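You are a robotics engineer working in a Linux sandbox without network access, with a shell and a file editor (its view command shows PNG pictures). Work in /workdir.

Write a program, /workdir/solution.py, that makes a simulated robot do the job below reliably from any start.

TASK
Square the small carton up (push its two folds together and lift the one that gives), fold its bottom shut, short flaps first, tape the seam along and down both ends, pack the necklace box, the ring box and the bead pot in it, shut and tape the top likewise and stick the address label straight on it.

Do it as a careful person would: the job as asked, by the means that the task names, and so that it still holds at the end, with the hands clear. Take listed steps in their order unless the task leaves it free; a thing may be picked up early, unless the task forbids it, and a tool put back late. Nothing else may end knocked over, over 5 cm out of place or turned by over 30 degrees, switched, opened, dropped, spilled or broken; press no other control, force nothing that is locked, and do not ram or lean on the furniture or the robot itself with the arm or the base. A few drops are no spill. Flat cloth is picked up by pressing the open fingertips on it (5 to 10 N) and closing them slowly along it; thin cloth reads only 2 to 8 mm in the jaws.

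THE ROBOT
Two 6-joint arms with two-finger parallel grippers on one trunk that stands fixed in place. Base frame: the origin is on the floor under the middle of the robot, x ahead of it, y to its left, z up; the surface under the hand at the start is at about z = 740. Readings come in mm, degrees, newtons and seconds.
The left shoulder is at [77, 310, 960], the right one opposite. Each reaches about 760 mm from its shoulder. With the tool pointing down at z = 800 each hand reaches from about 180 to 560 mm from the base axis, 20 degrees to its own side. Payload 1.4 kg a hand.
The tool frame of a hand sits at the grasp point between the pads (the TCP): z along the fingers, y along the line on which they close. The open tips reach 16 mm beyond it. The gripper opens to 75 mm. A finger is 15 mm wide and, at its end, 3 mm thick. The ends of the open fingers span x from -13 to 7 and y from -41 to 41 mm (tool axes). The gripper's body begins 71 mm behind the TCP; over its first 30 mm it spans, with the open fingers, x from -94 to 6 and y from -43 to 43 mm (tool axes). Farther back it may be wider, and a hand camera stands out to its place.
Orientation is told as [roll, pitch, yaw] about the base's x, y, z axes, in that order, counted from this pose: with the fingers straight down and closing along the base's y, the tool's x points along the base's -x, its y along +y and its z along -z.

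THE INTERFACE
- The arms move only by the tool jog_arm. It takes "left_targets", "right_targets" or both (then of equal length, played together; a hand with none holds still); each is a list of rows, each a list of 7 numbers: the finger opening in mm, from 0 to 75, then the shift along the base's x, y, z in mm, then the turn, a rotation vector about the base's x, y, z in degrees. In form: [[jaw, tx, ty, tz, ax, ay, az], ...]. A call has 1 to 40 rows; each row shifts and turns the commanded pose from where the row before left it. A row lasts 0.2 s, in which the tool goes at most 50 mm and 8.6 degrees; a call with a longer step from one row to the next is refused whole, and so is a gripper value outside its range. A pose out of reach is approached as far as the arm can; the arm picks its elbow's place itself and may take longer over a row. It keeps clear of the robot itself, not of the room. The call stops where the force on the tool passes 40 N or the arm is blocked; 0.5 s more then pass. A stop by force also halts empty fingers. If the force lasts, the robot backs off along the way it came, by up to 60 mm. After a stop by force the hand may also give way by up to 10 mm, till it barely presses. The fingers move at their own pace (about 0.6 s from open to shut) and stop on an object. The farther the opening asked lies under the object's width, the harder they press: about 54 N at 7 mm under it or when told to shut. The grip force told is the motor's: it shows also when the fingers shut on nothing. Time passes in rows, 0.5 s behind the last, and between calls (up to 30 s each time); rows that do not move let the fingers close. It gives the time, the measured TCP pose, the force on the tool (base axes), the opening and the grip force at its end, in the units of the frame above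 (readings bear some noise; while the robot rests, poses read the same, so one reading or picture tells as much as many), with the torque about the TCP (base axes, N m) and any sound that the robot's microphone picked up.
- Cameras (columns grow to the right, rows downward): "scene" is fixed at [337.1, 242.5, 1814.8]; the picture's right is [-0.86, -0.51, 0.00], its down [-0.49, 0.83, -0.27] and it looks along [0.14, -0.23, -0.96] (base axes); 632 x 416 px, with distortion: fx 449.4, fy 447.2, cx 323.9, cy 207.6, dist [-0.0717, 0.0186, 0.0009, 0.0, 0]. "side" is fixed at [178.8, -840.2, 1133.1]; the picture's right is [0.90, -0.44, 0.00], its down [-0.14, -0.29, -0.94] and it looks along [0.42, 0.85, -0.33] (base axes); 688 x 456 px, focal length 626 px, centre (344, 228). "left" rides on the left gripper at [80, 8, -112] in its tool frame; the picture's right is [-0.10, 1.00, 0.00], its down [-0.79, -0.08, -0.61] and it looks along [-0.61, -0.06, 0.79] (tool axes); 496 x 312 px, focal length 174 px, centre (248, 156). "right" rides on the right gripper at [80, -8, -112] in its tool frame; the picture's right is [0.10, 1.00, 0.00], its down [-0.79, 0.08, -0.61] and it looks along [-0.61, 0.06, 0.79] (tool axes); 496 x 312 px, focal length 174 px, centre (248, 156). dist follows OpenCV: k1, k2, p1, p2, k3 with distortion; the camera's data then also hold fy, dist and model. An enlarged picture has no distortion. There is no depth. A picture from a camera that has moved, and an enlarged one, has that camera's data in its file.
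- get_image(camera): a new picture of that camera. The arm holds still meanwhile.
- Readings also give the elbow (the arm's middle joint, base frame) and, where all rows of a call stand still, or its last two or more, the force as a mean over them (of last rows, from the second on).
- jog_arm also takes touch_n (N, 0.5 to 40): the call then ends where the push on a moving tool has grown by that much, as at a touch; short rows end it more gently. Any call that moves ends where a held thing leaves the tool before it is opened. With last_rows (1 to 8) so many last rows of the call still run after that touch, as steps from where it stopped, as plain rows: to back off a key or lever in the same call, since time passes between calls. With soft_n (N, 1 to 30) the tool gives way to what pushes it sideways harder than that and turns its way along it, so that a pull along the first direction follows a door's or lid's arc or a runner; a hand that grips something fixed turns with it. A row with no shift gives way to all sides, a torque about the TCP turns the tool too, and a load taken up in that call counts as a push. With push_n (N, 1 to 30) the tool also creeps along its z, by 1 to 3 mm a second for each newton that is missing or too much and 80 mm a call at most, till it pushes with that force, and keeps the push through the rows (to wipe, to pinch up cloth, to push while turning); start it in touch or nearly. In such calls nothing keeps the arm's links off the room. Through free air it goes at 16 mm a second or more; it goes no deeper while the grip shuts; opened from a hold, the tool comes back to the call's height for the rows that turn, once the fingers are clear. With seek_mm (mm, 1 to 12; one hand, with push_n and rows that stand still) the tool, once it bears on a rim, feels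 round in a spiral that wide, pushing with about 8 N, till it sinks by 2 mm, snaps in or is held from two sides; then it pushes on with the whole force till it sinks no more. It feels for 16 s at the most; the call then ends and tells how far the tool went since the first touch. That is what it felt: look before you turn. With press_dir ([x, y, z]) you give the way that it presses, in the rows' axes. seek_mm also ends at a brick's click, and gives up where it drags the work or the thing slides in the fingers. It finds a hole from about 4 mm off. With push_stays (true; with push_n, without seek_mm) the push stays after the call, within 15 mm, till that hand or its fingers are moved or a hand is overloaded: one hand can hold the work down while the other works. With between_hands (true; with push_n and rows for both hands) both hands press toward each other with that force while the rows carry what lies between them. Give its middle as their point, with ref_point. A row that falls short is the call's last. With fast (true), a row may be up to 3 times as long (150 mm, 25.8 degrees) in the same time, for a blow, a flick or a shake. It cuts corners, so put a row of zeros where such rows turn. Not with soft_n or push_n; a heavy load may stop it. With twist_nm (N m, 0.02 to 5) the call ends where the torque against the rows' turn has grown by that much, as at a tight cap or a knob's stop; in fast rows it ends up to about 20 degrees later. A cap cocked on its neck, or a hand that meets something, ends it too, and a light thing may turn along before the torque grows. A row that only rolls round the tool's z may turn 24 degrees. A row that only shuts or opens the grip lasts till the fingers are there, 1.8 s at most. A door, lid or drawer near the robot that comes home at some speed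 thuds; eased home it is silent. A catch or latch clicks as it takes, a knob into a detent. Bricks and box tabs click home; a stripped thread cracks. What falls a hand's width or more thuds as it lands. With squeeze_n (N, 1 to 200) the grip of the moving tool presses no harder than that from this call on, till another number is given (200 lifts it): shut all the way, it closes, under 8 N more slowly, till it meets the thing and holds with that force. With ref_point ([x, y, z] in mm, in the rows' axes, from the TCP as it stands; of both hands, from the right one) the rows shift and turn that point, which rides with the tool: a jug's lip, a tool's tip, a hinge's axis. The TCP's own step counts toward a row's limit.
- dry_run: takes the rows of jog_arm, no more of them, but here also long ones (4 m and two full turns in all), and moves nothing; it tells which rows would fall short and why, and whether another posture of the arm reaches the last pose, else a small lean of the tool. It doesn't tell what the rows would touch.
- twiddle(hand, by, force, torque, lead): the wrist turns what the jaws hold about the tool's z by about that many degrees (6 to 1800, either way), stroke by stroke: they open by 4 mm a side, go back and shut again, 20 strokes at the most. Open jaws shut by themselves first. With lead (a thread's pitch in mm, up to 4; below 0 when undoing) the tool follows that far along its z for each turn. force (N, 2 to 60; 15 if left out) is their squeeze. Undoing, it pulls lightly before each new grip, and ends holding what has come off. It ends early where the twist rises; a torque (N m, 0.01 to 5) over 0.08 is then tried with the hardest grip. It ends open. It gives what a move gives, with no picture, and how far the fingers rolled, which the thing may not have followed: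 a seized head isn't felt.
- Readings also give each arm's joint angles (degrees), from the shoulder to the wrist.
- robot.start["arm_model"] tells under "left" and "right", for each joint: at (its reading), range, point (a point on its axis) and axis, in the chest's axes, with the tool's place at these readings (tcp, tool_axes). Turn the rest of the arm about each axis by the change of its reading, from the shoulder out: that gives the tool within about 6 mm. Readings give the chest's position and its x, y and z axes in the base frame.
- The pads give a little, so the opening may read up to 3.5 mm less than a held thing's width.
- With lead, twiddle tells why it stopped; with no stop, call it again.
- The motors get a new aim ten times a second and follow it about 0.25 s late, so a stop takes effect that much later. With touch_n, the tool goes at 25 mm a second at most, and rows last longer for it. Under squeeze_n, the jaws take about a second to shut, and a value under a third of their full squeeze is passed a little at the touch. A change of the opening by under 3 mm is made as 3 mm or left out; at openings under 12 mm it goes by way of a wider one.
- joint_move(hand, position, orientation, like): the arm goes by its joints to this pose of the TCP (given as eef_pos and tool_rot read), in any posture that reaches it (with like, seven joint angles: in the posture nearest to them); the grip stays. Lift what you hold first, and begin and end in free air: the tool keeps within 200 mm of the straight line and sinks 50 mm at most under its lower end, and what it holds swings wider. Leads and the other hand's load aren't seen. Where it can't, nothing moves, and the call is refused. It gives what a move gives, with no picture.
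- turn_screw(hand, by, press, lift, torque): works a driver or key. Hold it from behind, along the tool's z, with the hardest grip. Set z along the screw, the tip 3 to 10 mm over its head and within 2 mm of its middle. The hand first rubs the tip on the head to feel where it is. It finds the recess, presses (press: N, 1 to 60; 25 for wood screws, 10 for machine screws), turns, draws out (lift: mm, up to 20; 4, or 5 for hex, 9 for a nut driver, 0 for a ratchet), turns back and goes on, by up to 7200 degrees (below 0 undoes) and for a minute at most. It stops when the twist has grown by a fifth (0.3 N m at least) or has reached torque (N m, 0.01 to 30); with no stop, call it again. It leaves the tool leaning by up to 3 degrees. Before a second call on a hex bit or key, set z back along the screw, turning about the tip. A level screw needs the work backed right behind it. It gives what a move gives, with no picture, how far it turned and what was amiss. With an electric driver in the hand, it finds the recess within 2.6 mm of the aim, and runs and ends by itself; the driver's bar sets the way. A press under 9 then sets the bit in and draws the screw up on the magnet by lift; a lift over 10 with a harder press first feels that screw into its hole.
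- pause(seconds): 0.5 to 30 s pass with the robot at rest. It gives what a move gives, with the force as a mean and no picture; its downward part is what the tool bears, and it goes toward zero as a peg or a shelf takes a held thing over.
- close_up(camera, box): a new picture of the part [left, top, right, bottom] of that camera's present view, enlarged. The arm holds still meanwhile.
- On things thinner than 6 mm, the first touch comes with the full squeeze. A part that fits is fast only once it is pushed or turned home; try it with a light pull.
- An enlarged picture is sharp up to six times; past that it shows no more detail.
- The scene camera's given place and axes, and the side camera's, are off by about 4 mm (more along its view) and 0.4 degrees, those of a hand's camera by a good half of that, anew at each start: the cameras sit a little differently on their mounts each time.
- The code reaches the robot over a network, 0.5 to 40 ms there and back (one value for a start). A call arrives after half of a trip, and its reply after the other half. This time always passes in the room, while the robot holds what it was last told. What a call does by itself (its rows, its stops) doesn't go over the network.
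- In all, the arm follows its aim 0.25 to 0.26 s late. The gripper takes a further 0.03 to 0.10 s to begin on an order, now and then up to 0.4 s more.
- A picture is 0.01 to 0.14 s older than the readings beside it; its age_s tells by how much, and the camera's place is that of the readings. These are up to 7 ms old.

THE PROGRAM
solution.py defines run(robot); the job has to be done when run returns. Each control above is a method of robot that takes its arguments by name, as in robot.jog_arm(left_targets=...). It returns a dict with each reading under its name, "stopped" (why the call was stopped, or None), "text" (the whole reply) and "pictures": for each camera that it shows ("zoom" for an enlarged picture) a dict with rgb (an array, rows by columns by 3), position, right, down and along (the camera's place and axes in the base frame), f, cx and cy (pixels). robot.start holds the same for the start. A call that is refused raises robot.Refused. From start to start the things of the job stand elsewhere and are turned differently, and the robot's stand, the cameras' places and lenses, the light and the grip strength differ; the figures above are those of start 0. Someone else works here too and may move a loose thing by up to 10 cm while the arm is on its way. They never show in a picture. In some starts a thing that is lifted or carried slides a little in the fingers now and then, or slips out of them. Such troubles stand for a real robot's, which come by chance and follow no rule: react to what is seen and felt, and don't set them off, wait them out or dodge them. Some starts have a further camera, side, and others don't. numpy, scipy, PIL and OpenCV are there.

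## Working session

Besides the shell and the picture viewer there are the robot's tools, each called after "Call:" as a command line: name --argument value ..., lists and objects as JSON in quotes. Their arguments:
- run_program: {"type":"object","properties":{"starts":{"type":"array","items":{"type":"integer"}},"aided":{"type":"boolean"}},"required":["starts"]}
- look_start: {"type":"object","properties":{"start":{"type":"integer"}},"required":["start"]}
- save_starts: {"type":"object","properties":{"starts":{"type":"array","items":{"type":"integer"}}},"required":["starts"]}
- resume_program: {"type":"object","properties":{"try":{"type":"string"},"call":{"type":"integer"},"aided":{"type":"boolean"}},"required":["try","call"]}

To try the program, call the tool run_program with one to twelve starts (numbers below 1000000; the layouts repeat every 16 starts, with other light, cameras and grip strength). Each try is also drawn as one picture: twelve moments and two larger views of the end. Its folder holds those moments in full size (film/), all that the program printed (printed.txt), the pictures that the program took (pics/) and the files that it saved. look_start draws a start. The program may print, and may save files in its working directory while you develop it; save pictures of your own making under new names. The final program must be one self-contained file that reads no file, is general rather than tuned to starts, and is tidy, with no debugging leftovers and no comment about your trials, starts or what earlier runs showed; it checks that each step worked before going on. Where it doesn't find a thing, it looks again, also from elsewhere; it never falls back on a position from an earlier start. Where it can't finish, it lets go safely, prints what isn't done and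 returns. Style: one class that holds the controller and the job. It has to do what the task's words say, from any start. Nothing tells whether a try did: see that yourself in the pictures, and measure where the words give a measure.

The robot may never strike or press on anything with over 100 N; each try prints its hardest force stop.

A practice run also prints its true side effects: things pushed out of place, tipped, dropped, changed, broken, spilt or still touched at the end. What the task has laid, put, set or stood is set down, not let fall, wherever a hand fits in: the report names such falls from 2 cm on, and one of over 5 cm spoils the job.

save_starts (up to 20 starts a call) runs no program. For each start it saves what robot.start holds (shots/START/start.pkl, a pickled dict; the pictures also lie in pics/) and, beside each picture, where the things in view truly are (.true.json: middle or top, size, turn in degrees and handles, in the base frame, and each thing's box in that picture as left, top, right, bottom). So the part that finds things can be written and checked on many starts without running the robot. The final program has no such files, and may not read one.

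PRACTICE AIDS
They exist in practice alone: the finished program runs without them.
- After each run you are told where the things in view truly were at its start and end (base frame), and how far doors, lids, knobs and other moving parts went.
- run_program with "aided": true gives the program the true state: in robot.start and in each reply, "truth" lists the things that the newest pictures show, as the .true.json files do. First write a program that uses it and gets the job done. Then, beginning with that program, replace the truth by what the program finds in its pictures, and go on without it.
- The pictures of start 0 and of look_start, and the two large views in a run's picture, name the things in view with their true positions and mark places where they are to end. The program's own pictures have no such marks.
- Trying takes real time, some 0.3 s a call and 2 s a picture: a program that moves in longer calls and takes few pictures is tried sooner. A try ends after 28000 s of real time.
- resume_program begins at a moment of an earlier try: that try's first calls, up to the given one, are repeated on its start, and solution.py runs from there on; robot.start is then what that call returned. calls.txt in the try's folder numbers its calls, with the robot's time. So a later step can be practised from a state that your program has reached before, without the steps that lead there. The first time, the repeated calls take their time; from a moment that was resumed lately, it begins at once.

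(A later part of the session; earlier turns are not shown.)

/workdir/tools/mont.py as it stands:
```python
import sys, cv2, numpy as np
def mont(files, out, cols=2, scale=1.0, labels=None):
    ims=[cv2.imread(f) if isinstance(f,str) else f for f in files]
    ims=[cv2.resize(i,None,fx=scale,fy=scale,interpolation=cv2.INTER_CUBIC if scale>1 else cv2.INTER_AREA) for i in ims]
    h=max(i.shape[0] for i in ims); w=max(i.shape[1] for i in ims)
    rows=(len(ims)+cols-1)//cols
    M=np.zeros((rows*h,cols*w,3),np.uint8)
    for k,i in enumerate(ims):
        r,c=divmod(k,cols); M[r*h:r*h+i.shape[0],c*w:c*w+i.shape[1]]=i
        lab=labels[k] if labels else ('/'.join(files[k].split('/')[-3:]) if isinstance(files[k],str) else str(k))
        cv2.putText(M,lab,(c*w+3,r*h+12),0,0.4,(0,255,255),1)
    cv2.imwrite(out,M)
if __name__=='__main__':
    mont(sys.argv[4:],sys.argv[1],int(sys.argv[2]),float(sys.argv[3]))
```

Call:
run_program --starts '[127,128,129,130,131,132,133,134,135,136,137,138]'

```text
start 127: the program ran to its end; ended at 1259 s after 661 calls; force stops 0; side effects: none; picture: runs/171_start127/film.png
truly, at the start (base frame, mm): small carton middle [413.0, -93.0, 742.0], turned -92.0 degrees; necklace box middle [471.0, 102.0, 753.0], turned -90.0 degrees; small carton inside top [369.0, -91.0, 813.0], turned -92.0 degrees; ring box middle [585.0, 39.0, 758.0], turned 108.0 degrees; bead pot middle [316.0, 65.0, 767.0], turned 53.0 degrees; address label middle [586.0, 186.0, 815.0], turned -79.0 degrees; small carton left bottom flap middle [332.0, -60.0, 748.0], turned to 0.0 degrees (shut 90.0, open 0.0); small carton front bottom flap middle [327.0, -90.0, 742.0], turned to 0.0 degrees (shut 90.0, open 0.0); small carton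 back bottom flap middle [322.0, -229.0, 751.0], turned to 0.0 degrees (shut 90.0, open 0.0); small carton left wall middle [414.0, -62.0, 748.0], turned to 2.0 degrees (shut 90.0, open 0.0); small carton back wall middle [409.0, -232.0, 751.0], turned to 178.0 degrees (shut 90.0, open 0.0); small carton right bottom flap middle [325.0, -260.0, 744.0], turned to -0.0 degrees (shut 90.0, open 0.0); small carton right wall middle [408.0, -263.0, 744.0], turned to 2.0 degrees (shut 90.0, open 0.0); small carton left top flap middle [497.0, -65.0, 748.0], turned to 0.0 degrees (shut 90.0, open 0.0); small carton front top flap middle [500.0, -96.0, 742.0], turned to 0.0 degrees (shut 90.0, open 0.0); small carton back top flap middle [495.0, -235.0, 751.0], turned to 0.0 degrees (shut 90.0, open 0.0)
truly, at the end (base frame, mm): small carton middle [491.0, -57.0, 792.0], turned -37.0 degrees; necklace box middle [466.0, -81.0, 760.0], turned -39.0 degrees; small carton inside top [447.0, -114.0, 748.0], turned -37.0 degrees; ring box middle [465.0, -156.0, 765.0], turned -127.0 degrees; bead pot middle [421.0, -127.0, 773.0], turned 61.0 degrees; address label middle [468.0, -83.0, 845.0], turned -129.0 degrees; red tape gun middle [496.0, -464.0, 769.0], turned 4.0 degrees
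truly, parts that move: small carton left bottom flap turns from 90 (shut) to 0 (open) degrees: 0 at the start, 0 to 138.8 on the way, 89.7 at the end; small carton front bottom flap turns from 90 (shut) to 0 (open) degrees: 0 at the start, -1 to 90.3 on the way, 90 at the end; small carton back bottom flap turns from 90 (shut) to 0 (open) degrees: 0 at the start, -18.2 to 90.3 on the way, 90 at the end; small carton left wall turns from 90 (shut) to 0 (open) degrees: 2 at the start, 2 to 135 on the way, 89.7 at the end; small carton back wall turns from 90 (shut) to 0 (open) degrees: 178 at the start, 45 to 178 on the way, 90.3 at the end; small carton right bottom flap turns from 90 (shut) to 0 (open) degrees: -0 at the start, -0 to 134.5 on the way, 89.7 at the end; small carton right wall turns from 90 (shut) to 0 (open) degrees: 2 at the start, 2 to 135 on the way, 89.7 at the end; small carton left top flap turns from 90 (shut) to 0 (open) degrees: 0 at the start, -1.5 to 133.6 on the way, 90 at the end
The carton is packed, taped and labelled.

start 128: the program ran to its end; ended at 1532 s after 759 calls; force stops 0; side effects: none; picture: runs/171_start128/film.png
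truly, at the start (base frame, mm): necklace box middle [378.0, 56.0, 753.0], turned 81.0 degrees; small carton inside top [508.0, -159.0, 813.0], turned -96.0 degrees; ring box middle [292.0, 49.0, 758.0], turned 53.0 degrees; bead pot middle [315.0, 266.0, 767.0], turned 86.0 degrees; address label middle [554.0, 98.0, 815.0], turned -69.0 degrees; small carton front bottom flap middle [466.0, -155.0, 742.0], turned to 0.0 degrees (shut 90.0, open 0.0); small carton left bottom flap middle [473.0, -125.0, 748.0], turned to 0.0 degrees (shut 90.0, open 0.0); label feeder middle [589.0, 111.0, 777.0], turned -69.0 degrees; small carton back bottom flap middle [451.0, -294.0, 751.0], turned to 0.0 degrees (shut 90.0, open 0.0); small carton right bottom flap middle [452.0, -324.0, 744.0], turned to -0.0 degrees (shut 90.0, open 0.0); small carton left wall middle [555.0, -134.0, 748.0], turned to 2.0 degrees (shut 90.0, open 0.0); small carton back wall middle [537.0, -303.0, 751.0], turned to 178.0 degrees (shut 90.0, open 0.0); small carton right wall middle [533.0, -333.0, 744.0], turned to 2.0 degrees (shut 90.0, open 0.0); small carton left top flap middle [637.0, -143.0, 748.0], turned to 0.0 degrees (shut 90.0, open 0.0); small carton front top flap middle [638.0, -174.0, 742.0], turned to 0.0 degrees (shut 90.0, open 0.0); small carton back top flap middle [623.0, -313.0, 751.0], turned to 0.0 degrees (shut 90.0, open 0.0)
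truly, at the end (base frame, mm): small carton middle [497.0, -52.0, 792.0], turned -37.0 degrees; necklace box middle [468.0, -75.0, 760.0], turned 145.0 degrees; small carton inside top [453.0, -109.0, 748.0], turned -37.0 degrees; ring box middle [472.0, -151.0, 765.0], turned -127.0 degrees; bead pot middle [430.0, -124.0, 773.0], turned 99.0 degrees; address label middle [472.0, -82.0, 845.0], turned -128.0 degrees; red tape gun middle [452.0, -521.0, 769.0], turned 5.0 degrees
truly, parts that move: small carton front bottom flap turns from 90 (shut) to 0 (open) degrees: 0 at the start, -0.4 to 90.3 on the way, 90 at the end; small carton left bottom flap turns from 90 (shut) to 0 (open) degrees: 0 at the start, 0 to 139.4 on the way, 89.7 at the end; small carton back bottom flap turns from 90 (shut) to 0 (open) degrees: 0 at the start, -18.6 to 90.3 on the way, 90 at the end; small carton right bottom flap turns from 90 (shut) to 0 (open) degrees: -0 at the start, -0 to 125.1 on the way, 89.7 at the end; small carton left wall turns from 90 (shut) to 0 (open) degrees: 2 at the start, 2 to 135 on the way, 89.4 at the end; small carton back wall turns from 90 (shut) to 0 (open) degrees: 178 at the start, 45 to 178 on the way, 90.6 at the end; small carton right wall turns from 90 (shut) to 0 (open) degrees: 2 at the start, 2 to 135 on the way, 89.4 at the end; small carton left top flap turns from 90 (shut) to 0 (open) degrees: 0 at the start, -1 to 133.7 on the way, 90 at the end
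The carton is packed, taped and labelled.

start 129: the program ran to its end; ended at 1231 s after 635 calls; force stops 0; side effects: none; picture: runs/171_start129/film.png
truly, at the start (base frame, mm): small carton middle [483.0, -184.0, 742.0], turned -76.0 degrees; necklace box middle [617.0, 108.0, 753.0], turned 135.0 degrees; small carton inside top [440.0, -195.0, 813.0], turned -76.0 degrees; ring box middle [410.0, -26.0, 758.0], turned -113.0 degrees; bead pot middle [414.0, 57.0, 767.0], turned -9.0 degrees; address label middle [680.0, -91.0, 815.0], turned -58.0 degrees; small carton left bottom flap middle [396.0, -175.0, 748.0], turned to 0.0 degrees (shut 90.0, open 0.0); small carton front bottom flap middle [399.0, -205.0, 742.0], turned to 0.0 degrees (shut 90.0, open 0.0); small carton left wall middle [476.0, -155.0, 748.0], turned to 2.0 degrees (shut 90.0, open 0.0); small carton back bottom flap middle [434.0, -341.0, 751.0], turned to 0.0 degrees (shut 90.0, open 0.0); small carton right bottom flap middle [445.0, -369.0, 744.0], turned to -0.0 degrees (shut 90.0, open 0.0); small carton left top flap middle [556.0, -134.0, 748.0], turned to 0.0 degrees (shut 90.0, open 0.0); small carton back wall middle [517.0, -319.0, 751.0], turned to 178.0 degrees (shut 90.0, open 0.0); small carton front top flap middle [567.0, -163.0, 742.0], turned to 0.0 degrees (shut 90.0, open 0.0); small carton right wall middle [525.0, -349.0, 744.0], turned to 2.0 degrees (shut 90.0, open 0.0); small carton back top flap middle [601.0, -298.0, 751.0], turned to 0.0 degrees (shut 90.0, open 0.0)
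truly, at the end (base frame, mm): small carton middle [492.0, -53.0, 792.0], turned -37.0 degrees; necklace box middle [465.0, -78.0, 760.0], turned -35.0 degrees; small carton inside top [448.0, -110.0, 748.0], turned -37.0 degrees; ring box middle [466.0, -151.0, 765.0], turned -126.0 degrees; bead pot middle [421.0, -122.0, 773.0], turned 20.0 degrees; address label middle [474.0, -85.0, 845.0], turned -129.0 degrees; red tape gun middle [556.0, -618.0, 769.0], turned 4.0 degrees
truly, parts that move: small carton left bottom flap turns from 90 (shut) to 0 (open) degrees: 0 at the start, 0 to 135.8 on the way, 89.7 at the end; small carton front bottom flap turns from 90 (shut) to 0 (open) degrees: 0 at the start, -1.1 to 90.3 on the way, 90 at the end; small carton left wall turns from 90 (shut) to 0 (open) degrees: 2 at the start, 2 to 135 on the way, 89.4 at the end; small carton back bottom flap turns from 90 (shut) to 0 (open) degrees: 0 at the start, -18.7 to 90.3 on the way, 90 at the end; small carton right bottom flap turns from 90 (shut) to 0 (open) degrees: -0 at the start, -0 to 136 on the way, 89.7 at the end; small carton left top flap turns from 90 (shut) to 0 (open) degrees: 0 at the start, -1.5 to 132.5 on the way, 90 at the end; small carton back wall turns from 90 (shut) to 0 (open) degrees: 178 at the start, 45 to 178 on the way, 90.6 at the end; small carton front top flap turns from 90 (shut) to 0 (open) degrees: 0 at the start, -19.5 to 90.3 on the way, 90.3 at the end
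The carton is packed, taped and labelled.

start 130: the program ran to its end; ended at 1331 s after 679 calls; force stops 1, the hardest at 40 N; side effects: none; picture: runs/171_start130/film.png
truly, at the start (base frame, mm): small carton middle [438.0, -122.0, 742.0], turned -90.0 degrees; necklace box middle [497.0, 101.0, 753.0], turned 110.0 degrees; small carton inside top [394.0, -122.0, 813.0], turned -90.0 degrees; ring box middle [560.0, 265.0, 758.0], turned 19.0 degrees; bead pot middle [370.0, 194.0, 767.0], turned -110.0 degrees; address label middle [660.0, 131.0, 815.0], turned -120.0 degrees; small carton front bottom flap middle [352.0, -122.0, 742.0], turned to 0.0 degrees (shut 90.0, open 0.0); small carton left bottom flap middle [356.0, -91.0, 748.0], turned to 0.0 degrees (shut 90.0, open 0.0); small carton back bottom flap middle [351.0, -261.0, 751.0], turned to 0.0 degrees (shut 90.0, open 0.0); small carton left wall middle [439.0, -92.0, 748.0], turned to 2.0 degrees (shut 90.0, open 0.0); small carton back wall middle [437.0, -262.0, 751.0], turned to 178.0 degrees (shut 90.0, open 0.0); small carton front top flap middle [525.0, -123.0, 742.0], turned to 0.0 degrees (shut 90.0, open 0.0); small carton left top flap middle [521.0, -93.0, 748.0], turned to 0.0 degrees (shut 90.0, open 0.0); small carton back top flap middle [524.0, -263.0, 751.0], turned to 0.0 degrees (shut 90.0, open 0.0); red tape gun middle [549.0, -513.0, 769.0], turned 5.0 degrees
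truly, at the end (base frame, mm): small carton middle [484.0, -52.0, 792.0], turned -38.0 degrees; necklace box middle [458.0, -79.0, 760.0], turned -35.0 degrees; small carton inside top [440.0, -108.0, 748.0], turned -38.0 degrees; ring box middle [455.0, -147.0, 765.0], turned -35.0 degrees; bead pot middle [409.0, -120.0, 773.0], turned -93.0 degrees; address label middle [465.0, -81.0, 846.0], turned -129.0 degrees; red tape gun middle [552.0, -521.0, 769.0], turned 6.0 degrees
truly, parts that move: small carton front bottom flap turns from 90 (shut) to 0 (open) degrees: 0 at the start, -0.2 to 90.3 on the way, 90 at the end; small carton left bottom flap turns from 90 (shut) to 0 (open) degrees: 0 at the start, 0 to 135.7 on the way, 89.7 at the end; small carton back bottom flap turns from 90 (shut) to 0 (open) degrees: 0 at the start, -24.5 to 90.3 on the way, 90 at the end; small carton left wall turns from 90 (shut) to 0 (open) degrees: 2 at the start, 2 to 135 on the way, 89.8 at the end; small carton back wall turns from 90 (shut) to 0 (open) degrees: 178 at the start, 45 to 178 on the way, 90.2 at the end; small carton front top flap turns from 90 (shut) to 0 (open) degrees: 0 at the start, -22.6 to 90.3 on the way, 90.2 at the end; small carton left top flap turns from 90 (shut) to 0 (open) degrees: 0 at the start, -1.9 to 118.8 on the way, 89.9 at the end; small carton back top flap turns from 90 (shut) to 0 (open) degrees: 0 at the start, -0.2 to 90.3 on the way, 90.2 at the end
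trouble: an arm was stopped (stopped in row 17 (right hand): the force on the tool passed its limit at 40 N (the readings are from after the stop); the commanded pose is now the measured one)
The carton is packed, taped and labelled.

start 131: the program ran to its end; ended at 1311 s after 684 calls; force stops 0; side effects: none; picture: runs/171_start131/film.png
truly, at the start (base frame, mm): small carton middle [449.0, -176.0, 742.0], turned 13.0 degrees; necklace box middle [453.0, 86.0, 753.0], turned -86.0 degrees; small carton inside top [459.0, -220.0, 813.0], turned 13.0 degrees; ring box middle [375.0, 43.0, 758.0], turned -52.0 degrees; bead pot middle [376.0, 126.0, 767.0], turned 144.0 degrees; address label middle [629.0, 96.0, 815.0], turned -112.0 degrees; small carton left wall middle [420.0, -183.0, 748.0], turned to 2.0 degrees (shut 90.0, open 0.0); small carton left bottom flap middle [438.0, -263.0, 748.0], turned to 0.0 degrees (shut 90.0, open 0.0); small carton left top flap middle [401.0, -103.0, 748.0], turned to 0.0 degrees (shut 90.0, open 0.0); small carton front bottom flap middle [468.0, -260.0, 742.0], turned to 0.0 degrees (shut 90.0, open 0.0); small carton front top flap middle [429.0, -92.0, 742.0], turned to 0.0 degrees (shut 90.0, open 0.0); small carton back wall middle [585.0, -145.0, 751.0], turned to 178.0 degrees (shut 90.0, open 0.0); small carton back bottom flap middle [605.0, -229.0, 751.0], turned to 0.0 degrees (shut 90.0, open 0.0); small carton back top flap middle [566.0, -61.0, 751.0], turned to 0.0 degrees (shut 90.0, open 0.0); small carton right top flap middle [596.0, -58.0, 744.0], turned to -0.0 degrees (shut 90.0, open 0.0); red tape gun middle [499.0, -513.0, 769.0], turned 5.0 degrees
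truly, at the end (base frame, mm): small carton middle [477.0, -50.0, 792.0], turned -36.0 degrees; necklace box middle [451.0, -78.0, 760.0], turned 148.0 degrees; small carton inside top [435.0, -107.0, 748.0], turned -36.0 degrees; ring box middle [456.0, -149.0, 765.0], turned -35.0 degrees; bead pot middle [406.0, -122.0, 773.0], turned 178.0 degrees; address label middle [458.0, -77.0, 845.0], turned -128.0 degrees; red tape gun middle [492.0, -514.0, 769.0], turned 6.0 degrees
truly, parts that move: small carton left wall turns from 90 (shut) to 0 (open) degrees: 2 at the start, 2 to 135 on the way, 89.2 at the end; small carton left bottom flap turns from 90 (shut) to 0 (open) degrees: 0 at the start, 0 to 137.4 on the way, 89.7 at the end; small carton left top flap turns from 90 (shut) to 0 (open) degrees: 0 at the start, -1.6 to 132.8 on the way, 90 at the end; small carton front bottom flap turns from 90 (shut) to 0 (open) degrees: 0 at the start, -0.5 to 90.3 on the way, 90 at the end; small carton front top flap turns from 90 (shut) to 0 (open) degrees: 0 at the start, -22.8 to 90.3 on the way, 90.3 at the end; small carton back wall turns from 90 (shut) to 0 (open) degrees: 178 at the start, 45 to 178 on the way, 90.8 at the end; small carton back bottom flap turns from 90 (shut) to 0 (open) degrees: 0 at the start, -22.8 to 90.3 on the way, 90 at the end; small carton back top flap turns from 90 (shut) to 0 (open) degrees: 0 at the start, -0.4 to 90.3 on the way, 90.2 at the end
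The carton is packed, taped and labelled.

start 132: the program ran to its end; ended at 1394 s after 708 calls; force stops 0; side effects: none; picture: runs/171_start132/film.png
truly, at the start (base frame, mm): small carton middle [475.0, -249.0, 742.0], turned 0.0 degrees; necklace box middle [431.0, 43.0, 753.0], turned 179.0 degrees; small carton inside top [475.0, -293.0, 813.0], turned 0.0 degrees; ring box middle [463.0, -61.0, 758.0], turned 178.0 degrees; bead pot middle [521.0, 140.0, 767.0], turned 166.0 degrees; address label middle [617.0, 81.0, 815.0], turned -78.0 degrees; small carton left wall middle [445.0, -249.0, 748.0], turned to 2.0 degrees (shut 90.0, open 0.0); small carton left bottom flap middle [444.0, -331.0, 748.0], turned to 0.0 degrees (shut 90.0, open 0.0); small carton left top flap middle [445.0, -166.0, 748.0], turned to 0.0 degrees (shut 90.0, open 0.0); small carton front bottom flap middle [475.0, -335.0, 742.0], turned to 0.0 degrees (shut 90.0, open 0.0); small carton front top flap middle [475.0, -162.0, 742.0], turned to 0.0 degrees (shut 90.0, open 0.0); small carton back wall middle [615.0, -249.0, 751.0], turned to 178.0 degrees (shut 90.0, open 0.0); small carton back bottom flap middle [614.0, -335.0, 751.0], turned to 0.0 degrees (shut 90.0, open 0.0); small carton back top flap middle [615.0, -163.0, 751.0], turned to 0.0 degrees (shut 90.0, open 0.0); red tape gun middle [499.0, -513.0, 769.0], turned 5.0 degrees; small carton right bottom flap middle [645.0, -331.0, 744.0], turned to -0.0 degrees (shut 90.0, open 0.0)
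truly, at the end (base frame, mm): small carton middle [485.0, -52.0, 792.0], turned -39.0 degrees; necklace box middle [458.0, -78.0, 760.0], turned 144.0 degrees; small carton inside top [440.0, -108.0, 748.0], turned -39.0 degrees; ring box middle [461.0, -150.0, 765.0], turned 141.0 degrees; bead pot middle [414.0, -120.0, 773.0], turned -23.0 degrees; address label middle [463.0, -82.0, 845.0], turned -130.0 degrees; red tape gun middle [493.0, -514.0, 769.0], turned 6.0 degrees
truly, parts that move: small carton left wall turns from 90 (shut) to 0 (open) degrees: 2 at the start, 2 to 135 on the way, 89.7 at the end; small carton left bottom flap turns from 90 (shut) to 0 (open) degrees: 0 at the start, 0 to 136.4 on the way, 89.7 at the end; small carton left top flap turns from 90 (shut) to 0 (open) degrees: 0 at the start, -1.5 to 133.1 on the way, 90 at the end; small carton front bottom flap turns from 90 (shut) to 0 (open) degrees: 0 at the start, 0 to 90.3 on the way, 90 at the end; small carton front top flap turns from 90 (shut) to 0 (open) degrees: 0 at the start, -19.1 to 90.3 on the way, 90.3 at the end; small carton back wall turns from 90 (shut) to 0 (open) degrees: 178 at the start, 45 to 178 on the way, 90.3 at the end; small carton back bottom flap turns from 90 (shut) to 0 (open) degrees: 0 at the start, -21 to 90.3 on the way, 90 at the end; small carton back top flap turns from 90 (shut) to 0 (open) degrees: 0 at the start, -0.1 to 90.3 on the way, 90.2 at the end
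trouble: an arm was stopped (stopped in row 1 (left hand): the held thing left the tool; the commanded pose is now the measured one)
The carton is packed, taped and labelled.

start 133: the program ran to its end; ended at 1419 s after 715 calls; force stops 0; side effects: none; picture: runs/171_start133/film.png
truly, at the start (base frame, mm): small carton middle [419.0, -54.0, 742.0], turned -90.0 degrees; necklace box middle [346.0, 379.0, 753.0], turned -2.0 degrees; small carton inside top [374.0, -54.0, 813.0], turned -90.0 degrees; ring box middle [310.0, 114.0, 758.0], turned -62.0 degrees; bead pot middle [350.0, 215.0, 767.0], turned -30.0 degrees; address label middle [458.0, 208.0, 815.0], turned -103.0 degrees; small carton front bottom flap middle [333.0, -54.0, 742.0], turned to 0.0 degrees (shut 90.0, open 0.0); small carton left bottom flap middle [336.0, -24.0, 748.0], turned to 0.0 degrees (shut 90.0, open 0.0); small carton back bottom flap middle [333.0, -194.0, 751.0], turned to 0.0 degrees (shut 90.0, open 0.0); label feeder middle [495.0, 199.0, 777.0], turned -103.0 degrees; small carton left wall middle [419.0, -24.0, 748.0], turned to 2.0 degrees (shut 90.0, open 0.0); small carton back wall middle [419.0, -194.0, 751.0], turned to 178.0 degrees (shut 90.0, open 0.0); small carton left top flap middle [501.0, -24.0, 748.0], turned to 0.0 degrees (shut 90.0, open 0.0); small carton front top flap middle [505.0, -54.0, 742.0], turned to 0.0 degrees (shut 90.0, open 0.0); small carton back top flap middle [506.0, -194.0, 751.0], turned to 0.0 degrees (shut 90.0, open 0.0); red tape gun middle [449.0, -413.0, 769.0], turned 5.0 degrees
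truly, at the end (base frame, mm): small carton middle [478.0, -50.0, 792.0], turned -37.0 degrees; necklace box middle [452.0, -77.0, 760.0], turned -36.0 degrees; small carton inside top [434.0, -107.0, 748.0], turned -37.0 degrees; ring box middle [454.0, -151.0, 765.0], turned -127.0 degrees; bead pot middle [409.0, -122.0, 773.0], turned -16.0 degrees; address label middle [452.0, -76.0, 845.0], turned -129.0 degrees; red tape gun middle [440.0, -413.0, 769.0], turned 6.0 degrees
truly, parts that move: small carton front bottom flap turns from 90 (shut) to 0 (open) degrees: 0 at the start, -1 to 90.3 on the way, 90 at the end; small carton left bottom flap turns from 90 (shut) to 0 (open) degrees: 0 at the start, 0 to 137.3 on the way, 89.7 at the end; small carton back bottom flap turns from 90 (shut) to 0 (open) degrees: 0 at the start, -20.9 to 90.3 on the way, 90 at the end; small carton left wall turns from 90 (shut) to 0 (open) degrees: 2 at the start, 2 to 135 on the way, 89.1 at the end; small carton back wall turns from 90 (shut) to 0 (open) degrees: 178 at the start, 45 to 178 on the way, 90.9 at the end; small carton left top flap turns from 90 (shut) to 0 (open) degrees: 0 at the start, -1.5 to 132.5 on the way, 90 at the end; small carton front top flap turns from 90 (shut) to 0 (open) degrees: 0 at the start, -23.6 to 90.3 on the way, 90.3 at the end; small carton back top flap turns from 90 (shut) to 0 (open) degrees: 0 at the start, 0 to 90.3 on the way, 90.2 at the end
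trouble: an arm was stopped (stopped in row 31 (right hand): the held thing left the tool; the commanded pose is now the measured one)
trouble: an arm was stopped (stopped in row 16 (right hand): the held thing left the tool; the commanded pose is now the measured one)
The carton is packed, taped and labelled.

start 134: the program ran to its end; ended at 1398 s after 705 calls; force stops 0; side effects: none; picture: runs/171_start134/film.png
truly, at the start (base frame, mm): small carton middle [381.0, -57.0, 742.0], turned -58.0 degrees; necklace box middle [415.0, 233.0, 753.0], turned 32.0 degrees; small carton inside top [343.0, -80.0, 813.0], turned -58.0 degrees; ring box middle [595.0, 11.0, 758.0], turned -173.0 degrees; bead pot middle [393.0, 112.0, 767.0], turned 92.0 degrees; address label middle [535.0, 241.0, 815.0], turned -88.0 degrees; small carton left bottom flap middle [295.0, -74.0, 748.0], turned to 0.0 degrees (shut 90.0, open 0.0); small carton front bottom flap middle [307.0, -102.0, 742.0], turned to 0.0 degrees (shut 90.0, open 0.0); small carton left wall middle [365.0, -31.0, 748.0], turned to 2.0 degrees (shut 90.0, open 0.0); small carton back bottom flap middle [380.0, -221.0, 751.0], turned to 0.0 degrees (shut 90.0, open 0.0); small carton left top flap middle [435.0, 12.0, 748.0], turned to 0.0 degrees (shut 90.0, open 0.0); small carton back wall middle [454.0, -176.0, 751.0], turned to 178.0 degrees (shut 90.0, open 0.0); small carton front top flap middle [454.0, -11.0, 742.0], turned to 0.0 degrees (shut 90.0, open 0.0); small carton right bottom flap middle [400.0, -245.0, 744.0], turned to -0.0 degrees (shut 90.0, open 0.0); label feeder middle [573.0, 243.0, 777.0], turned -88.0 degrees; small carton right wall middle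 [470.0, -202.0, 744.0], turned to 2.0 degrees (shut 90.0, open 0.0)
truly, at the end (base frame, mm): small carton middle [487.0, -50.0, 792.0], turned -35.0 degrees; necklace box middle [460.0, -79.0, 760.0], turned -33.0 degrees; small carton inside top [446.0, -109.0, 748.0], turned -35.0 degrees; ring box middle [462.0, -150.0, 765.0], turned -123.0 degrees; bead pot middle [417.0, -125.0, 773.0], turned -106.0 degrees; address label middle [469.0, -79.0, 845.0], turned -125.0 degrees; red tape gun middle [442.0, -470.0, 769.0], turned 5.0 degrees
truly, parts that move: small carton left bottom flap turns from 90 (shut) to 0 (open) degrees: 0 at the start, 0 to 136.2 on the way, 89.7 at the end; small carton front bottom flap turns from 90 (shut) to 0 (open) degrees: 0 at the start, -1.1 to 90.3 on the way, 90 at the end; small carton left wall turns from 90 (shut) to 0 (open) degrees: 2 at the start, 2 to 135 on the way, 89.3 at the end; small carton back bottom flap turns from 90 (shut) to 0 (open) degrees: 0 at the start, -25.2 to 90.3 on the way, 90 at the end; small carton left top flap turns from 90 (shut) to 0 (open) degrees: 0 at the start, -1.4 to 132.8 on the way, 90 at the end; small carton back wall turns from 90 (shut) to 0 (open) degrees: 178 at the start, 45 to 178 on the way, 90.7 at the end; small carton front top flap turns from 90 (shut) to 0 (open) degrees: 0 at the start, -21.7 to 90.3 on the way, 90.3 at the end; small carton right bottom flap turns from 90 (shut) to 0 (open) degrees: -0 at the start, -0 to 126 on the way, 89.7 at the end
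trouble: no free path for the left arm
trouble: the ring box is out of reach
The carton is packed, taped and labelled.

start 135: the program ran to its end; ended at 1436 s after 735 calls; force stops 0; side effects: none; picture: runs/171_start135/film.png
truly, at the start (base frame, mm): small carton middle [447.0, -38.0, 742.0], turned 1.0 degrees; necklace box middle [479.0, 248.0, 753.0], turned 76.0 degrees; small carton inside top [447.0, -83.0, 813.0], turned 1.0 degrees; ring box middle [379.0, 146.0, 758.0], turned -175.0 degrees; bead pot middle [358.0, 219.0, 767.0], turned -178.0 degrees; address label middle [604.0, 238.0, 815.0], turned -122.0 degrees; small carton left bottom flap middle [418.0, -121.0, 748.0], turned to 0.0 degrees (shut 90.0, open 0.0); small carton left wall middle [416.0, -39.0, 748.0], turned to 2.0 degrees (shut 90.0, open 0.0); small carton front bottom flap middle [448.0, -124.0, 742.0], turned to 0.0 degrees (shut 90.0, open 0.0); small carton left top flap middle [415.0, 44.0, 748.0], turned to 0.0 degrees (shut 90.0, open 0.0); small carton front top flap middle [445.0, 48.0, 742.0], turned to 0.0 degrees (shut 90.0, open 0.0); small carton back bottom flap middle [588.0, -122.0, 751.0], turned to 0.0 degrees (shut 90.0, open 0.0); small carton back wall middle [586.0, -35.0, 751.0], turned to 178.0 degrees (shut 90.0, open 0.0); small carton back top flap middle [585.0, 51.0, 751.0], turned to 0.0 degrees (shut 90.0, open 0.0); small carton right top flap middle [615.0, 47.0, 744.0], turned to -0.0 degrees (shut 90.0, open 0.0); label feeder middle [636.0, 217.0, 777.0], turned -122.0 degrees
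truly, at the end (base frame, mm): small carton middle [489.0, -47.0, 792.0], turned -35.0 degrees; necklace box middle [464.0, -74.0, 760.0], turned 148.0 degrees; small carton inside top [448.0, -106.0, 748.0], turned -35.0 degrees; ring box middle [466.0, -144.0, 765.0], turned 144.0 degrees; bead pot middle [419.0, -120.0, 773.0], turned -156.0 degrees; address label middle [469.0, -77.0, 845.0], turned -125.0 degrees; red tape gun middle [497.0, -473.0, 769.0], turned 5.0 degrees
truly, parts that move: small carton left bottom flap turns from 90 (shut) to 0 (open) degrees: 0 at the start, 0 to 135.6 on the way, 89.7 at the end; small carton left wall turns from 90 (shut) to 0 (open) degrees: 2 at the start, 2 to 135 on the way, 89.1 at the end; small carton front bottom flap turns from 90 (shut) to 0 (open) degrees: 0 at the start, -1 to 90.3 on the way, 90 at the end; small carton left top flap turns from 90 (shut) to 0 (open) degrees: 0 at the start, -1.8 to 133 on the way, 89.9 at the end; small carton front top flap turns from 90 (shut) to 0 (open) degrees: 0 at the start, -22.1 to 90.2 on the way, 90.2 at the end; small carton back bottom flap turns from 90 (shut) to 0 (open) degrees: 0 at the start, -19.2 to 90.3 on the way, 90 at the end; small carton back wall turns from 90 (shut) to 0 (open) degrees: 178 at the start, 45 to 178 on the way, 90.9 at the end; small carton back top flap turns from 90 (shut) to 0 (open) degrees: 0 at the start, -0.6 to 90.3 on the way, 90.2 at the end
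trouble: an arm was stopped (stopped in row 13 (right hand): the held thing left the tool; the commanded pose is now the measured one)
trouble: the necklace box is out of reach
The carton is packed, taped and labelled.

start 136: the program ran to its end; ended at 1234 s after 640 calls; force stops 0; side effects: none; picture: runs/171_start136/film.png
truly, at the start (base frame, mm): necklace box middle [443.0, 192.0, 753.0], turned -17.0 degrees; small carton inside top [430.0, -180.0, 813.0], turned -90.0 degrees; ring box middle [603.0, -40.0, 758.0], turned 40.0 degrees; bead pot middle [419.0, 3.0, 767.0], turned -1.0 degrees; address label middle [588.0, 80.0, 815.0], turned -90.0 degrees; small carton front bottom flap middle [389.0, -180.0, 742.0], turned to 0.0 degrees (shut 90.0, open 0.0); small carton left bottom flap middle [393.0, -150.0, 748.0], turned to 0.0 degrees (shut 90.0, open 0.0); small carton back bottom flap middle [389.0, -320.0, 751.0], turned to 0.0 degrees (shut 90.0, open 0.0); small carton right bottom flap middle [392.0, -350.0, 744.0], turned to -0.0 degrees (shut 90.0, open 0.0); small carton left wall middle [475.0, -150.0, 748.0], turned to 2.0 degrees (shut 90.0, open 0.0); small carton back wall middle [475.0, -320.0, 751.0], turned to 178.0 degrees (shut 90.0, open 0.0); small carton right wall middle [475.0, -350.0, 744.0], turned to 2.0 degrees (shut 90.0, open 0.0); small carton left top flap middle [557.0, -150.0, 748.0], turned to 0.0 degrees (shut 90.0, open 0.0); small carton front top flap middle [561.0, -180.0, 742.0], turned to 0.0 degrees (shut 90.0, open 0.0); small carton back top flap middle [561.0, -320.0, 751.0], turned to 0.0 degrees (shut 90.0, open 0.0); small carton right top flap middle [557.0, -350.0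, 744.0], turned to -0.0 degrees (shut 90.0, open 0.0)
truly, at the end (base frame, mm): small carton middle [495.0, -51.0, 792.0], turned -38.0 degrees; necklace box middle [470.0, -79.0, 760.0], turned -35.0 degrees; small carton inside top [452.0, -108.0, 748.0], turned -38.0 degrees; ring box middle [470.0, -152.0, 765.0], turned 142.0 degrees; bead pot middle [424.0, -121.0, 773.0], turned 162.0 degrees; address label middle [473.0, -79.0, 845.0], turned -128.0 degrees; red tape gun middle [499.0, -568.0, 769.0], turned 5.0 degrees
truly, parts that move: small carton front bottom flap turns from 90 (shut) to 0 (open) degrees: 0 at the start, -0.4 to 90.3 on the way, 90 at the end; small carton left bottom flap turns from 90 (shut) to 0 (open) degrees: 0 at the start, 0 to 135.6 on the way, 89.7 at the end; small carton back bottom flap turns from 90 (shut) to 0 (open) degrees: 0 at the start, -17.7 to 90.3 on the way, 90 at the end; small carton right bottom flap turns from 90 (shut) to 0 (open) degrees: -0 at the start, -0 to 131.6 on the way, 89.7 at the end; small carton left wall turns from 90 (shut) to 0 (open) degrees: 2 at the start, 2 to 135 on the way, 89.8 at the end; small carton back wall turns from 90 (shut) to 0 (open) degrees: 178 at the start, 45 to 178 on the way, 90.2 at the end; small carton right wall turns from 90 (shut) to 0 (open) degrees: 2 at the start, 2 to 135 on the way, 89.8 at the end; small carton left top flap turns from 90 (shut) to 0 (open) degrees: 0 at the start, -1.5 to 132.8 on the way, 90 at the end
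The carton is packed, taped and labelled.

start 137: the program ran to its end; ended at 1112 s after 443 calls; force stops 1, the hardest at 40 N; side effects: none; picture: runs/171_start137/film.png
truly, at the start (base frame, mm): small carton middle [432.0, -261.0, 742.0], turned -61.0 degrees; necklace box middle [372.0, 102.0, 753.0], turned 171.0 degrees; small carton inside top [393.0, -283.0, 813.0], turned -61.0 degrees; ring box middle [407.0, -34.0, 758.0], turned -20.0 degrees; bead pot middle [523.0, -90.0, 767.0], turned 96.0 degrees; address label middle [583.0, 46.0, 815.0], turned -111.0 degrees; small carton front bottom flap middle [356.0, -303.0, 742.0], turned to 0.0 degrees (shut 90.0, open 0.0); small carton left bottom flap middle [345.0, -275.0, 748.0], turned to 0.0 degrees (shut 90.0, open 0.0); small carton back bottom flap middle [424.0, -425.0, 751.0], turned to 0.0 degrees (shut 90.0, open 0.0); small carton left wall middle [417.0, -235.0, 748.0], turned to 2.0 degrees (shut 90.0, open 0.0); small carton back wall middle [500.0, -383.0, 751.0], turned to 178.0 degrees (shut 90.0, open 0.0); small carton right bottom flap middle [442.0, -450.0, 744.0], turned to -0.0 degrees (shut 90.0, open 0.0); small carton left top flap middle [489.0, -195.0, 748.0], turned to 0.0 degrees (shut 90.0, open 0.0); small carton front top flap middle [507.0, -219.0, 742.0], turned to 0.0 degrees (shut 90.0, open 0.0); small carton back top flap middle [575.0, -341.0, 751.0], turned to 0.0 degrees (shut 90.0, open 0.0); red tape gun middle [448.0, -613.0, 769.0], turned 5.0 degrees
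truly, at the end (base frame, mm): small carton middle [322.0, -133.0, 742.0], turned -48.0 degrees; necklace box middle [333.0, 239.0, 753.0], turned -144.0 degrees; small carton inside top [289.0, -162.0, 813.0], turned -48.0 degrees; ring box middle [411.0, 178.0, 758.0], turned -19.0 degrees; bead pot middle [505.0, 141.0, 767.0], turned 95.0 degrees; address label middle [583.0, 46.0, 815.0], turned -111.0 degrees; red tape gun middle [456.0, -615.0, 769.0], turned 20.0 degrees; small carton back bottom flap middle [263.0, -186.0, 865.0], turned to 34.2 degrees (shut 90.0, open 0.0); small carton right bottom flap middle [329.0, -215.0, 814.0], turned to 85.1 degrees (shut 90.0, open 0.0); small carton right wall middle [390.0, -209.0, 814.0], turned to 89.7 degrees (shut 90.0, open 0.0); small carton front bottom flap middle [263.0, -185.0, 764.0], turned to 37.8 degrees (shut 90.0, open 0.0); small carton back wall middle [322.0, -133.0, 885.0], turned to 90.3 degrees (shut 90.0, open 0.0)
truly, parts that move: small carton front bottom flap turns from 90 (shut) to 0 (open) degrees: 0 at the start, -1 to 83.1 on the way, 37.8 at the end; small carton left bottom flap turns from 90 (shut) to 0 (open) degrees: 0 at the start, 0 to 137.3 on the way, 85.6 at the end; small carton back bottom flap turns from 90 (shut) to 0 (open) degrees: 0 at the start, -18.7 to 83.5 on the way, 34.2 at the end; small carton left wall turns from 90 (shut) to 0 (open) degrees: 2 at the start, 2 to 135 on the way, 89.7 at the end; small carton back wall turns from 90 (shut) to 0 (open) degrees: 178 at the start, 45 to 178 on the way, 90.3 at the end; small carton right bottom flap turns from 90 (shut) to 0 (open) degrees: -0 at the start, -0 to 126.4 on the way, 85.1 at the end; small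 carton left top flap turns from 90 (shut) to 0 (open) degrees: 0 at the start, 0 to 0.7 on the way, 0.7 at the end; small carton front top flap turns from 90 (shut) to 0 (open) degrees: 0 at the start, -0.4 to 5.1 on the way, 5.1 at the end
trouble: an arm was stopped (stopped in row 17 (right hand): the force on the tool passed its limit at 40 N (the readings are from after the stop); the commanded pose is now the measured one)
trouble: an arm was stopped (stopped in row 36 (right hand): the held thing left the tool; the commanded pose is now the measured one)
trouble: the carton has been moved
trouble: the carton has been moved
trouble: the carton has been moved
trouble: the carton has been moved
trouble: the carton has been moved
trouble: the carton has been moved
trouble: the carton has been moved
trouble: the carton has been moved
trouble: the carton has been moved
Not done: stand the carton with its bottom up, and all that follows it.

start 138: the program ran to its end; ended at 1228 s after 632 calls; force stops 0; side effects: none; picture: runs/171_start138/film.png
truly, at the start (base frame, mm): small carton middle [475.0, -180.0, 742.0], turned -90.0 degrees; necklace box middle [601.0, -38.0, 753.0], turned 9.0 degrees; small carton inside top [430.0, -180.0, 813.0], turned -90.0 degrees; ring box middle [441.0, 187.0, 758.0], turned -140.0 degrees; bead pot middle [342.0, 143.0, 767.0], turned -43.0 degrees; address label middle [588.0, 80.0, 815.0], turned -90.0 degrees; small carton front bottom flap middle [389.0, -180.0, 742.0], turned to 0.0 degrees (shut 90.0, open 0.0); small carton left bottom flap middle [393.0, -150.0, 748.0], turned to 0.0 degrees (shut 90.0, open 0.0); small carton back bottom flap middle [389.0, -320.0, 751.0], turned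 to 0.0 degrees (shut 90.0, open 0.0); small carton right bottom flap middle [392.0, -350.0, 744.0], turned to -0.0 degrees (shut 90.0, open 0.0); small carton left wall middle [475.0, -150.0, 748.0], turned to 2.0 degrees (shut 90.0, open 0.0); small carton back wall middle [475.0, -320.0, 751.0], turned to 178.0 degrees (shut 90.0, open 0.0); small carton right wall middle [475.0, -350.0, 744.0], turned to 2.0 degrees (shut 90.0, open 0.0); small carton left top flap middle [557.0, -150.0, 748.0], turned to 0.0 degrees (shut 90.0, open 0.0); small carton front top flap middle [561.0, -180.0, 742.0], turned to 0.0 degrees (shut 90.0, open 0.0); small carton back top flap middle [561.0, -320.0, 751.0], turned to 0.0 degrees (shut 90.0, open 0.0)
truly, at the end (base frame, mm): small carton middle [480.0, -48.0, 792.0], turned -36.0 degrees; necklace box middle [452.0, -74.0, 760.0], turned -34.0 degrees; small carton inside top [438.0, -106.0, 748.0], turned -36.0 degrees; ring box middle [458.0, -147.0, 765.0], turned 146.0 degrees; bead pot middle [410.0, -119.0, 773.0], turned -12.0 degrees; address label middle [460.0, -78.0, 845.0], turned -126.0 degrees; red tape gun middle [490.0, -562.0, 769.0], turned 6.0 degrees
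truly, parts that move: small carton front bottom flap turns from 90 (shut) to 0 (open) degrees: 0 at the start, -0.6 to 90.3 on the way, 90 at the end; small carton left bottom flap turns from 90 (shut) to 0 (open) degrees: 0 at the start, 0 to 135.6 on the way, 89.7 at the end; small carton back bottom flap turns from 90 (shut) to 0 (open) degrees: 0 at the start, -22.6 to 90.3 on the way, 90 at the end; small carton right bottom flap turns from 90 (shut) to 0 (open) degrees: -0 at the start, -0 to 129.5 on the way, 89.7 at the end; small carton left wall turns from 90 (shut) to 0 (open) degrees: 2 at the start, 2 to 135 on the way, 89.7 at the end; small carton back wall turns from 90 (shut) to 0 (open) degrees: 178 at the start, 45 to 178 on the way, 90.3 at the end; small carton right wall turns from 90 (shut) to 0 (open) degrees: 2 at the start, 2 to 135 on the way, 89.7 at the end; small carton left top flap turns from 90 (shut) to 0 (open) degrees: 0 at the start, -1.5 to 132.2 on the way, 90 at the end
The carton is packed, taped and labelled.
```

View /workdir/runs/171_start137/film.png

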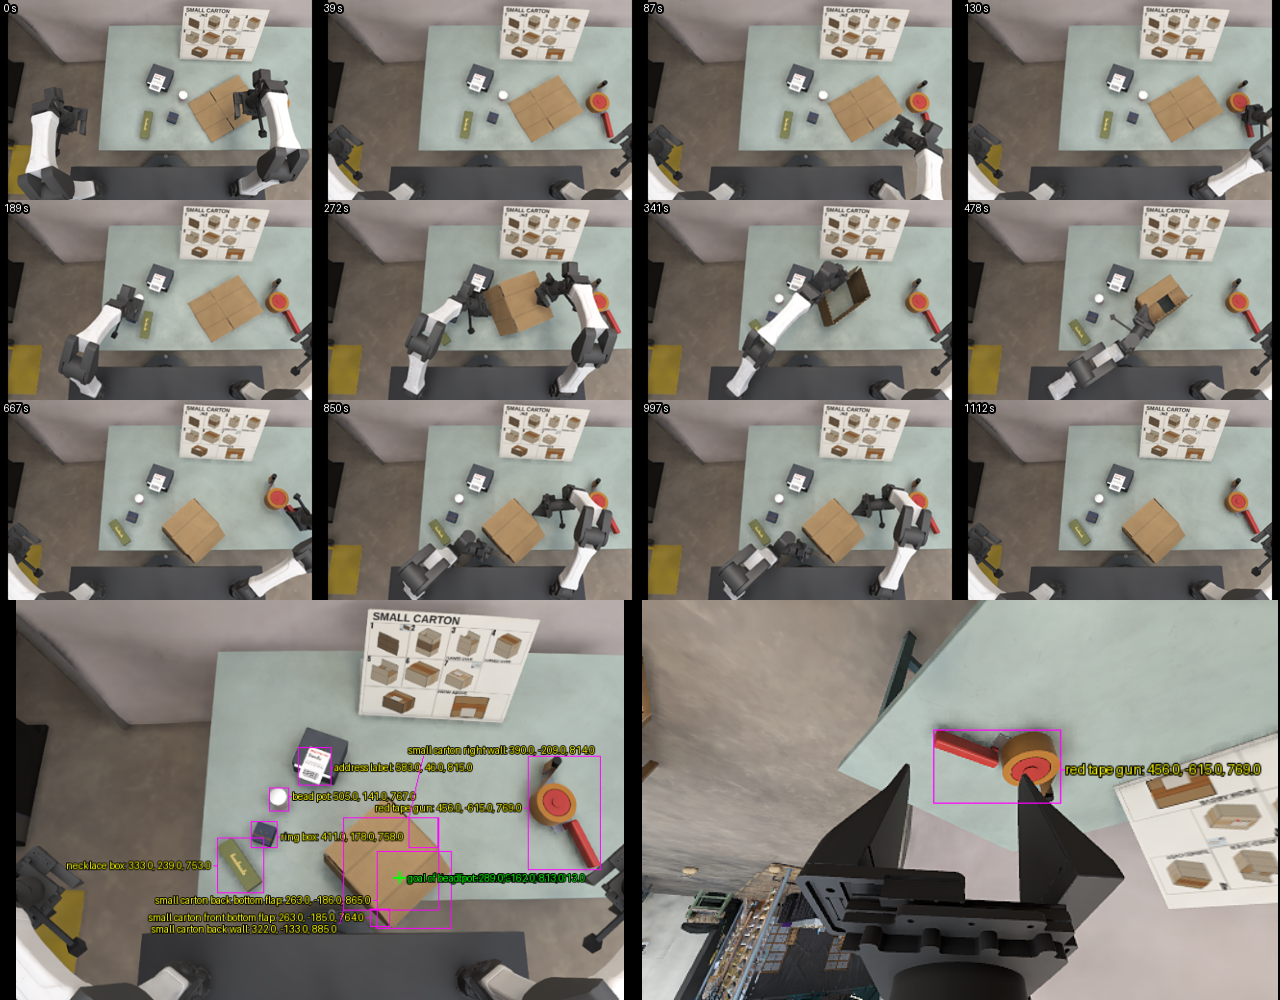

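```bash
cd /workdir && ls runs/171_start137 runs/171_start137/pics | head -30; ls runs/171_start137/pics | wc -l; grep -n -i "stop" runs/171_start137/calls.txt | head; sed -n 1,3p runs/171_start137/calls.txt | cut -c1-300
```

```text
runs/171_start137:
calls.txt
film
film.png
pics
printed.txt
solution.py

runs/171_start137/pics:
000_left.json
000_left.png
000_right.json
000_right.png
000_scene.json
000_scene.png
000_side.json
000_side.png
006_zoom.json
006_zoom.png
007_zoom.json
007_zoom.png
010_left.json
010_left.png
012_left.json
012_left.png
015_left.json
015_left.png
018_left.json
018_left.png
020_left.json
252
1 2.6 s jog_arm
2 3.4 s joint_move
3 5.3 s jog_arm
```

```bash
cd /workdir/runs/171_start137 && awk '$2>470 && $2<720' calls.txt | awk '{printf "%s:%s:%s ", $1,$2,substr($4,1,5)}' | fold -w 220; echo; ls pics/*.png | sed 's/pics\///' | awk -F_ '$1>235 && $1<340' | tr '\n' ' '
```

```text
229:471.3:jog_a 230:475.5:jog_a 231:477.8:jog_a 232:479.5:jog_a 233:480.6:jog_a 234:481.5:jog_a 235:487.8:jog_a 236:487.8:close 237:488.1:close 238:489.0:jog_a 239:495.1:jog_a 240:495.1:close 241:496.6:jog_a 242:498.5:jo
g_a 243:501.7:jog_a 244:502.9:jog_a 245:505.2:jog_a 246:506.9:jog_a 247:508.2:jog_a 248:509.1:jog_a 249:515.0:jog_a 250:515.0:close 251:515.2:close 252:523.3:jog_a 253:529.1:jog_a 254:529.1:close 255:529.9:jog_a 256:531.
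8:jog_a 257:534.3:jog_a 258:535.8:jog_a 259:543.4:jog_a 260:547.8:jog_a 261:547.8:close 262:548.1:close 263:553.9:jog_a 264:557.4:jog_a 265:557.4:get_i 266:558.2:jog_a 267:558.2:get_i 268:559.5:jog_a 269:560.5:jog_a 270:
561.4:jog_a 271:561.4:get_i 272:562.7:jog_a 273:566.6:jog_a 274:568.0:jog_a 275:569.7:jog_a 276:577.8:jog_a 277:580.1:jog_a 278:581.4:jog_a 279:583.7:jog_a 280:585.2:jog_a 281:590.9:jog_a 282:591.6:joint 283:595.8:jog_a 
284:596.5:joint 285:596.5:close 286:596.8:close 287:596.9:close 288:597.2:close 289:597.5:close 290:602.4:jog_a 291:606.1:jog_a 292:614.0:jog_a 293:616.6:jog_a 294:619.6:jog_a 295:619.6:close 296:619.9:close 297:620.6:cl
ose 298:625.5:jog_a 299:629.2:jog_a 300:637.1:jog_a 301:639.6:jog_a 302:642.6:jog_a 303:642.6:close 304:642.7:close 305:643.0:close 306:646.6:jog_a 307:646.6:get_i 308:647.9:jog_a 309:648.8:jog_a 310:649.7:jog_a 311:649.
7:get_i 312:651.1:jog_a 313:655.2:jog_a 314:656.5:jog_a 315:658.0:jog_a 316:667.1:jog_a 317:668.0:jog_a 318:668.0:get_i 319:669.1:jog_a 320:671.2:jog_a 321:672.5:jog_a 322:674.0:jog_a 323:677.5:jog_a 324:677.5:close 325:
677.5:close 326:677.8:close 327:691.2:jog_a 328:704.9:jog_a 329:704.9:close 330:707.3:jog_a 331:708.8:jog_a 332:710.1:jog_a 333:712.4:jog_a 334:713.9:jog_a 335:715.2:jog_a 336:719.9:jog_a 
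236_zoom.png 244_zoom.png 245_zoom.png 249_zoom.png 255_zoom.png 256_zoom.png 260_zoom.png 276_zoom.png 277_zoom.png 280_zoom.png 291_zoom.png 292_zoom.png 295_zoom.png 303_zoom.png 304_zoom.png 307_right.png 309_right.png 314_right.png 329_zoom.png 330_zoom.png 331_zoom.png 332_zoom.png 333_zoom.png 339_zoom.png 
```

```bash
cd /workdir/runs/171_start137/pics && python3 /workdir/tools/mont.py /tmp/m.png 4 0.5 276_zoom.png 291_zoom.png 295_zoom.png 303_zoom.png 304_zoom.png 307_right.png 309_right.png 314_right.png 329_zoom.png 330_zoom.png 331_zoom.png 333_zoom.png; ls ../film
```

```text
00_0s.png
01_39s.png
02_87s.png
03_130s.png
04_189s.png
05_272s.png
06_341s.png
07_478s.png
08_667s.png
09_850s.png
10_997s.png
11_1112s.png
```

View /tmp/m.png

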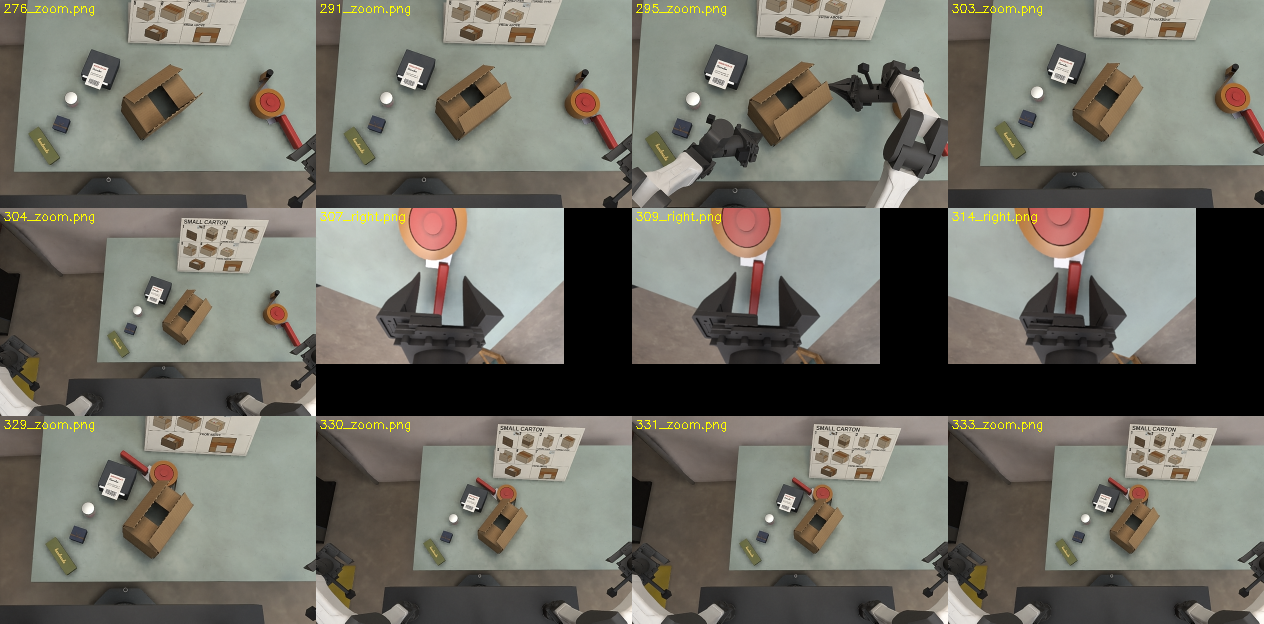

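```bash
cd /workdir/runs/171_start137/pics && ls *.png | awk -F_ '$1>333 && $1<440' | tr '\n' ' '; F=$(ls *.png | awk -F_ '$1>333' | head -12); python3 /workdir/tools/mont.py /tmp/m.png 4 0.5 $F
```

```text
339_zoom.png 340_zoom.png 341_zoom.png 348_zoom.png 349_zoom.png 350_zoom.png 352_right.png 356_right.png 364_right.png 370_zoom.png 371_zoom.png 372_zoom.png 376_zoom.png 385_zoom.png 386_zoom.png 390_zoom.png 399_zoom.png 400_zoom.png 404_zoom.png 413_zoom.png 414_zoom.png 418_zoom.png 427_zoom.png 428_zoom.png 432_zoom.png 
```

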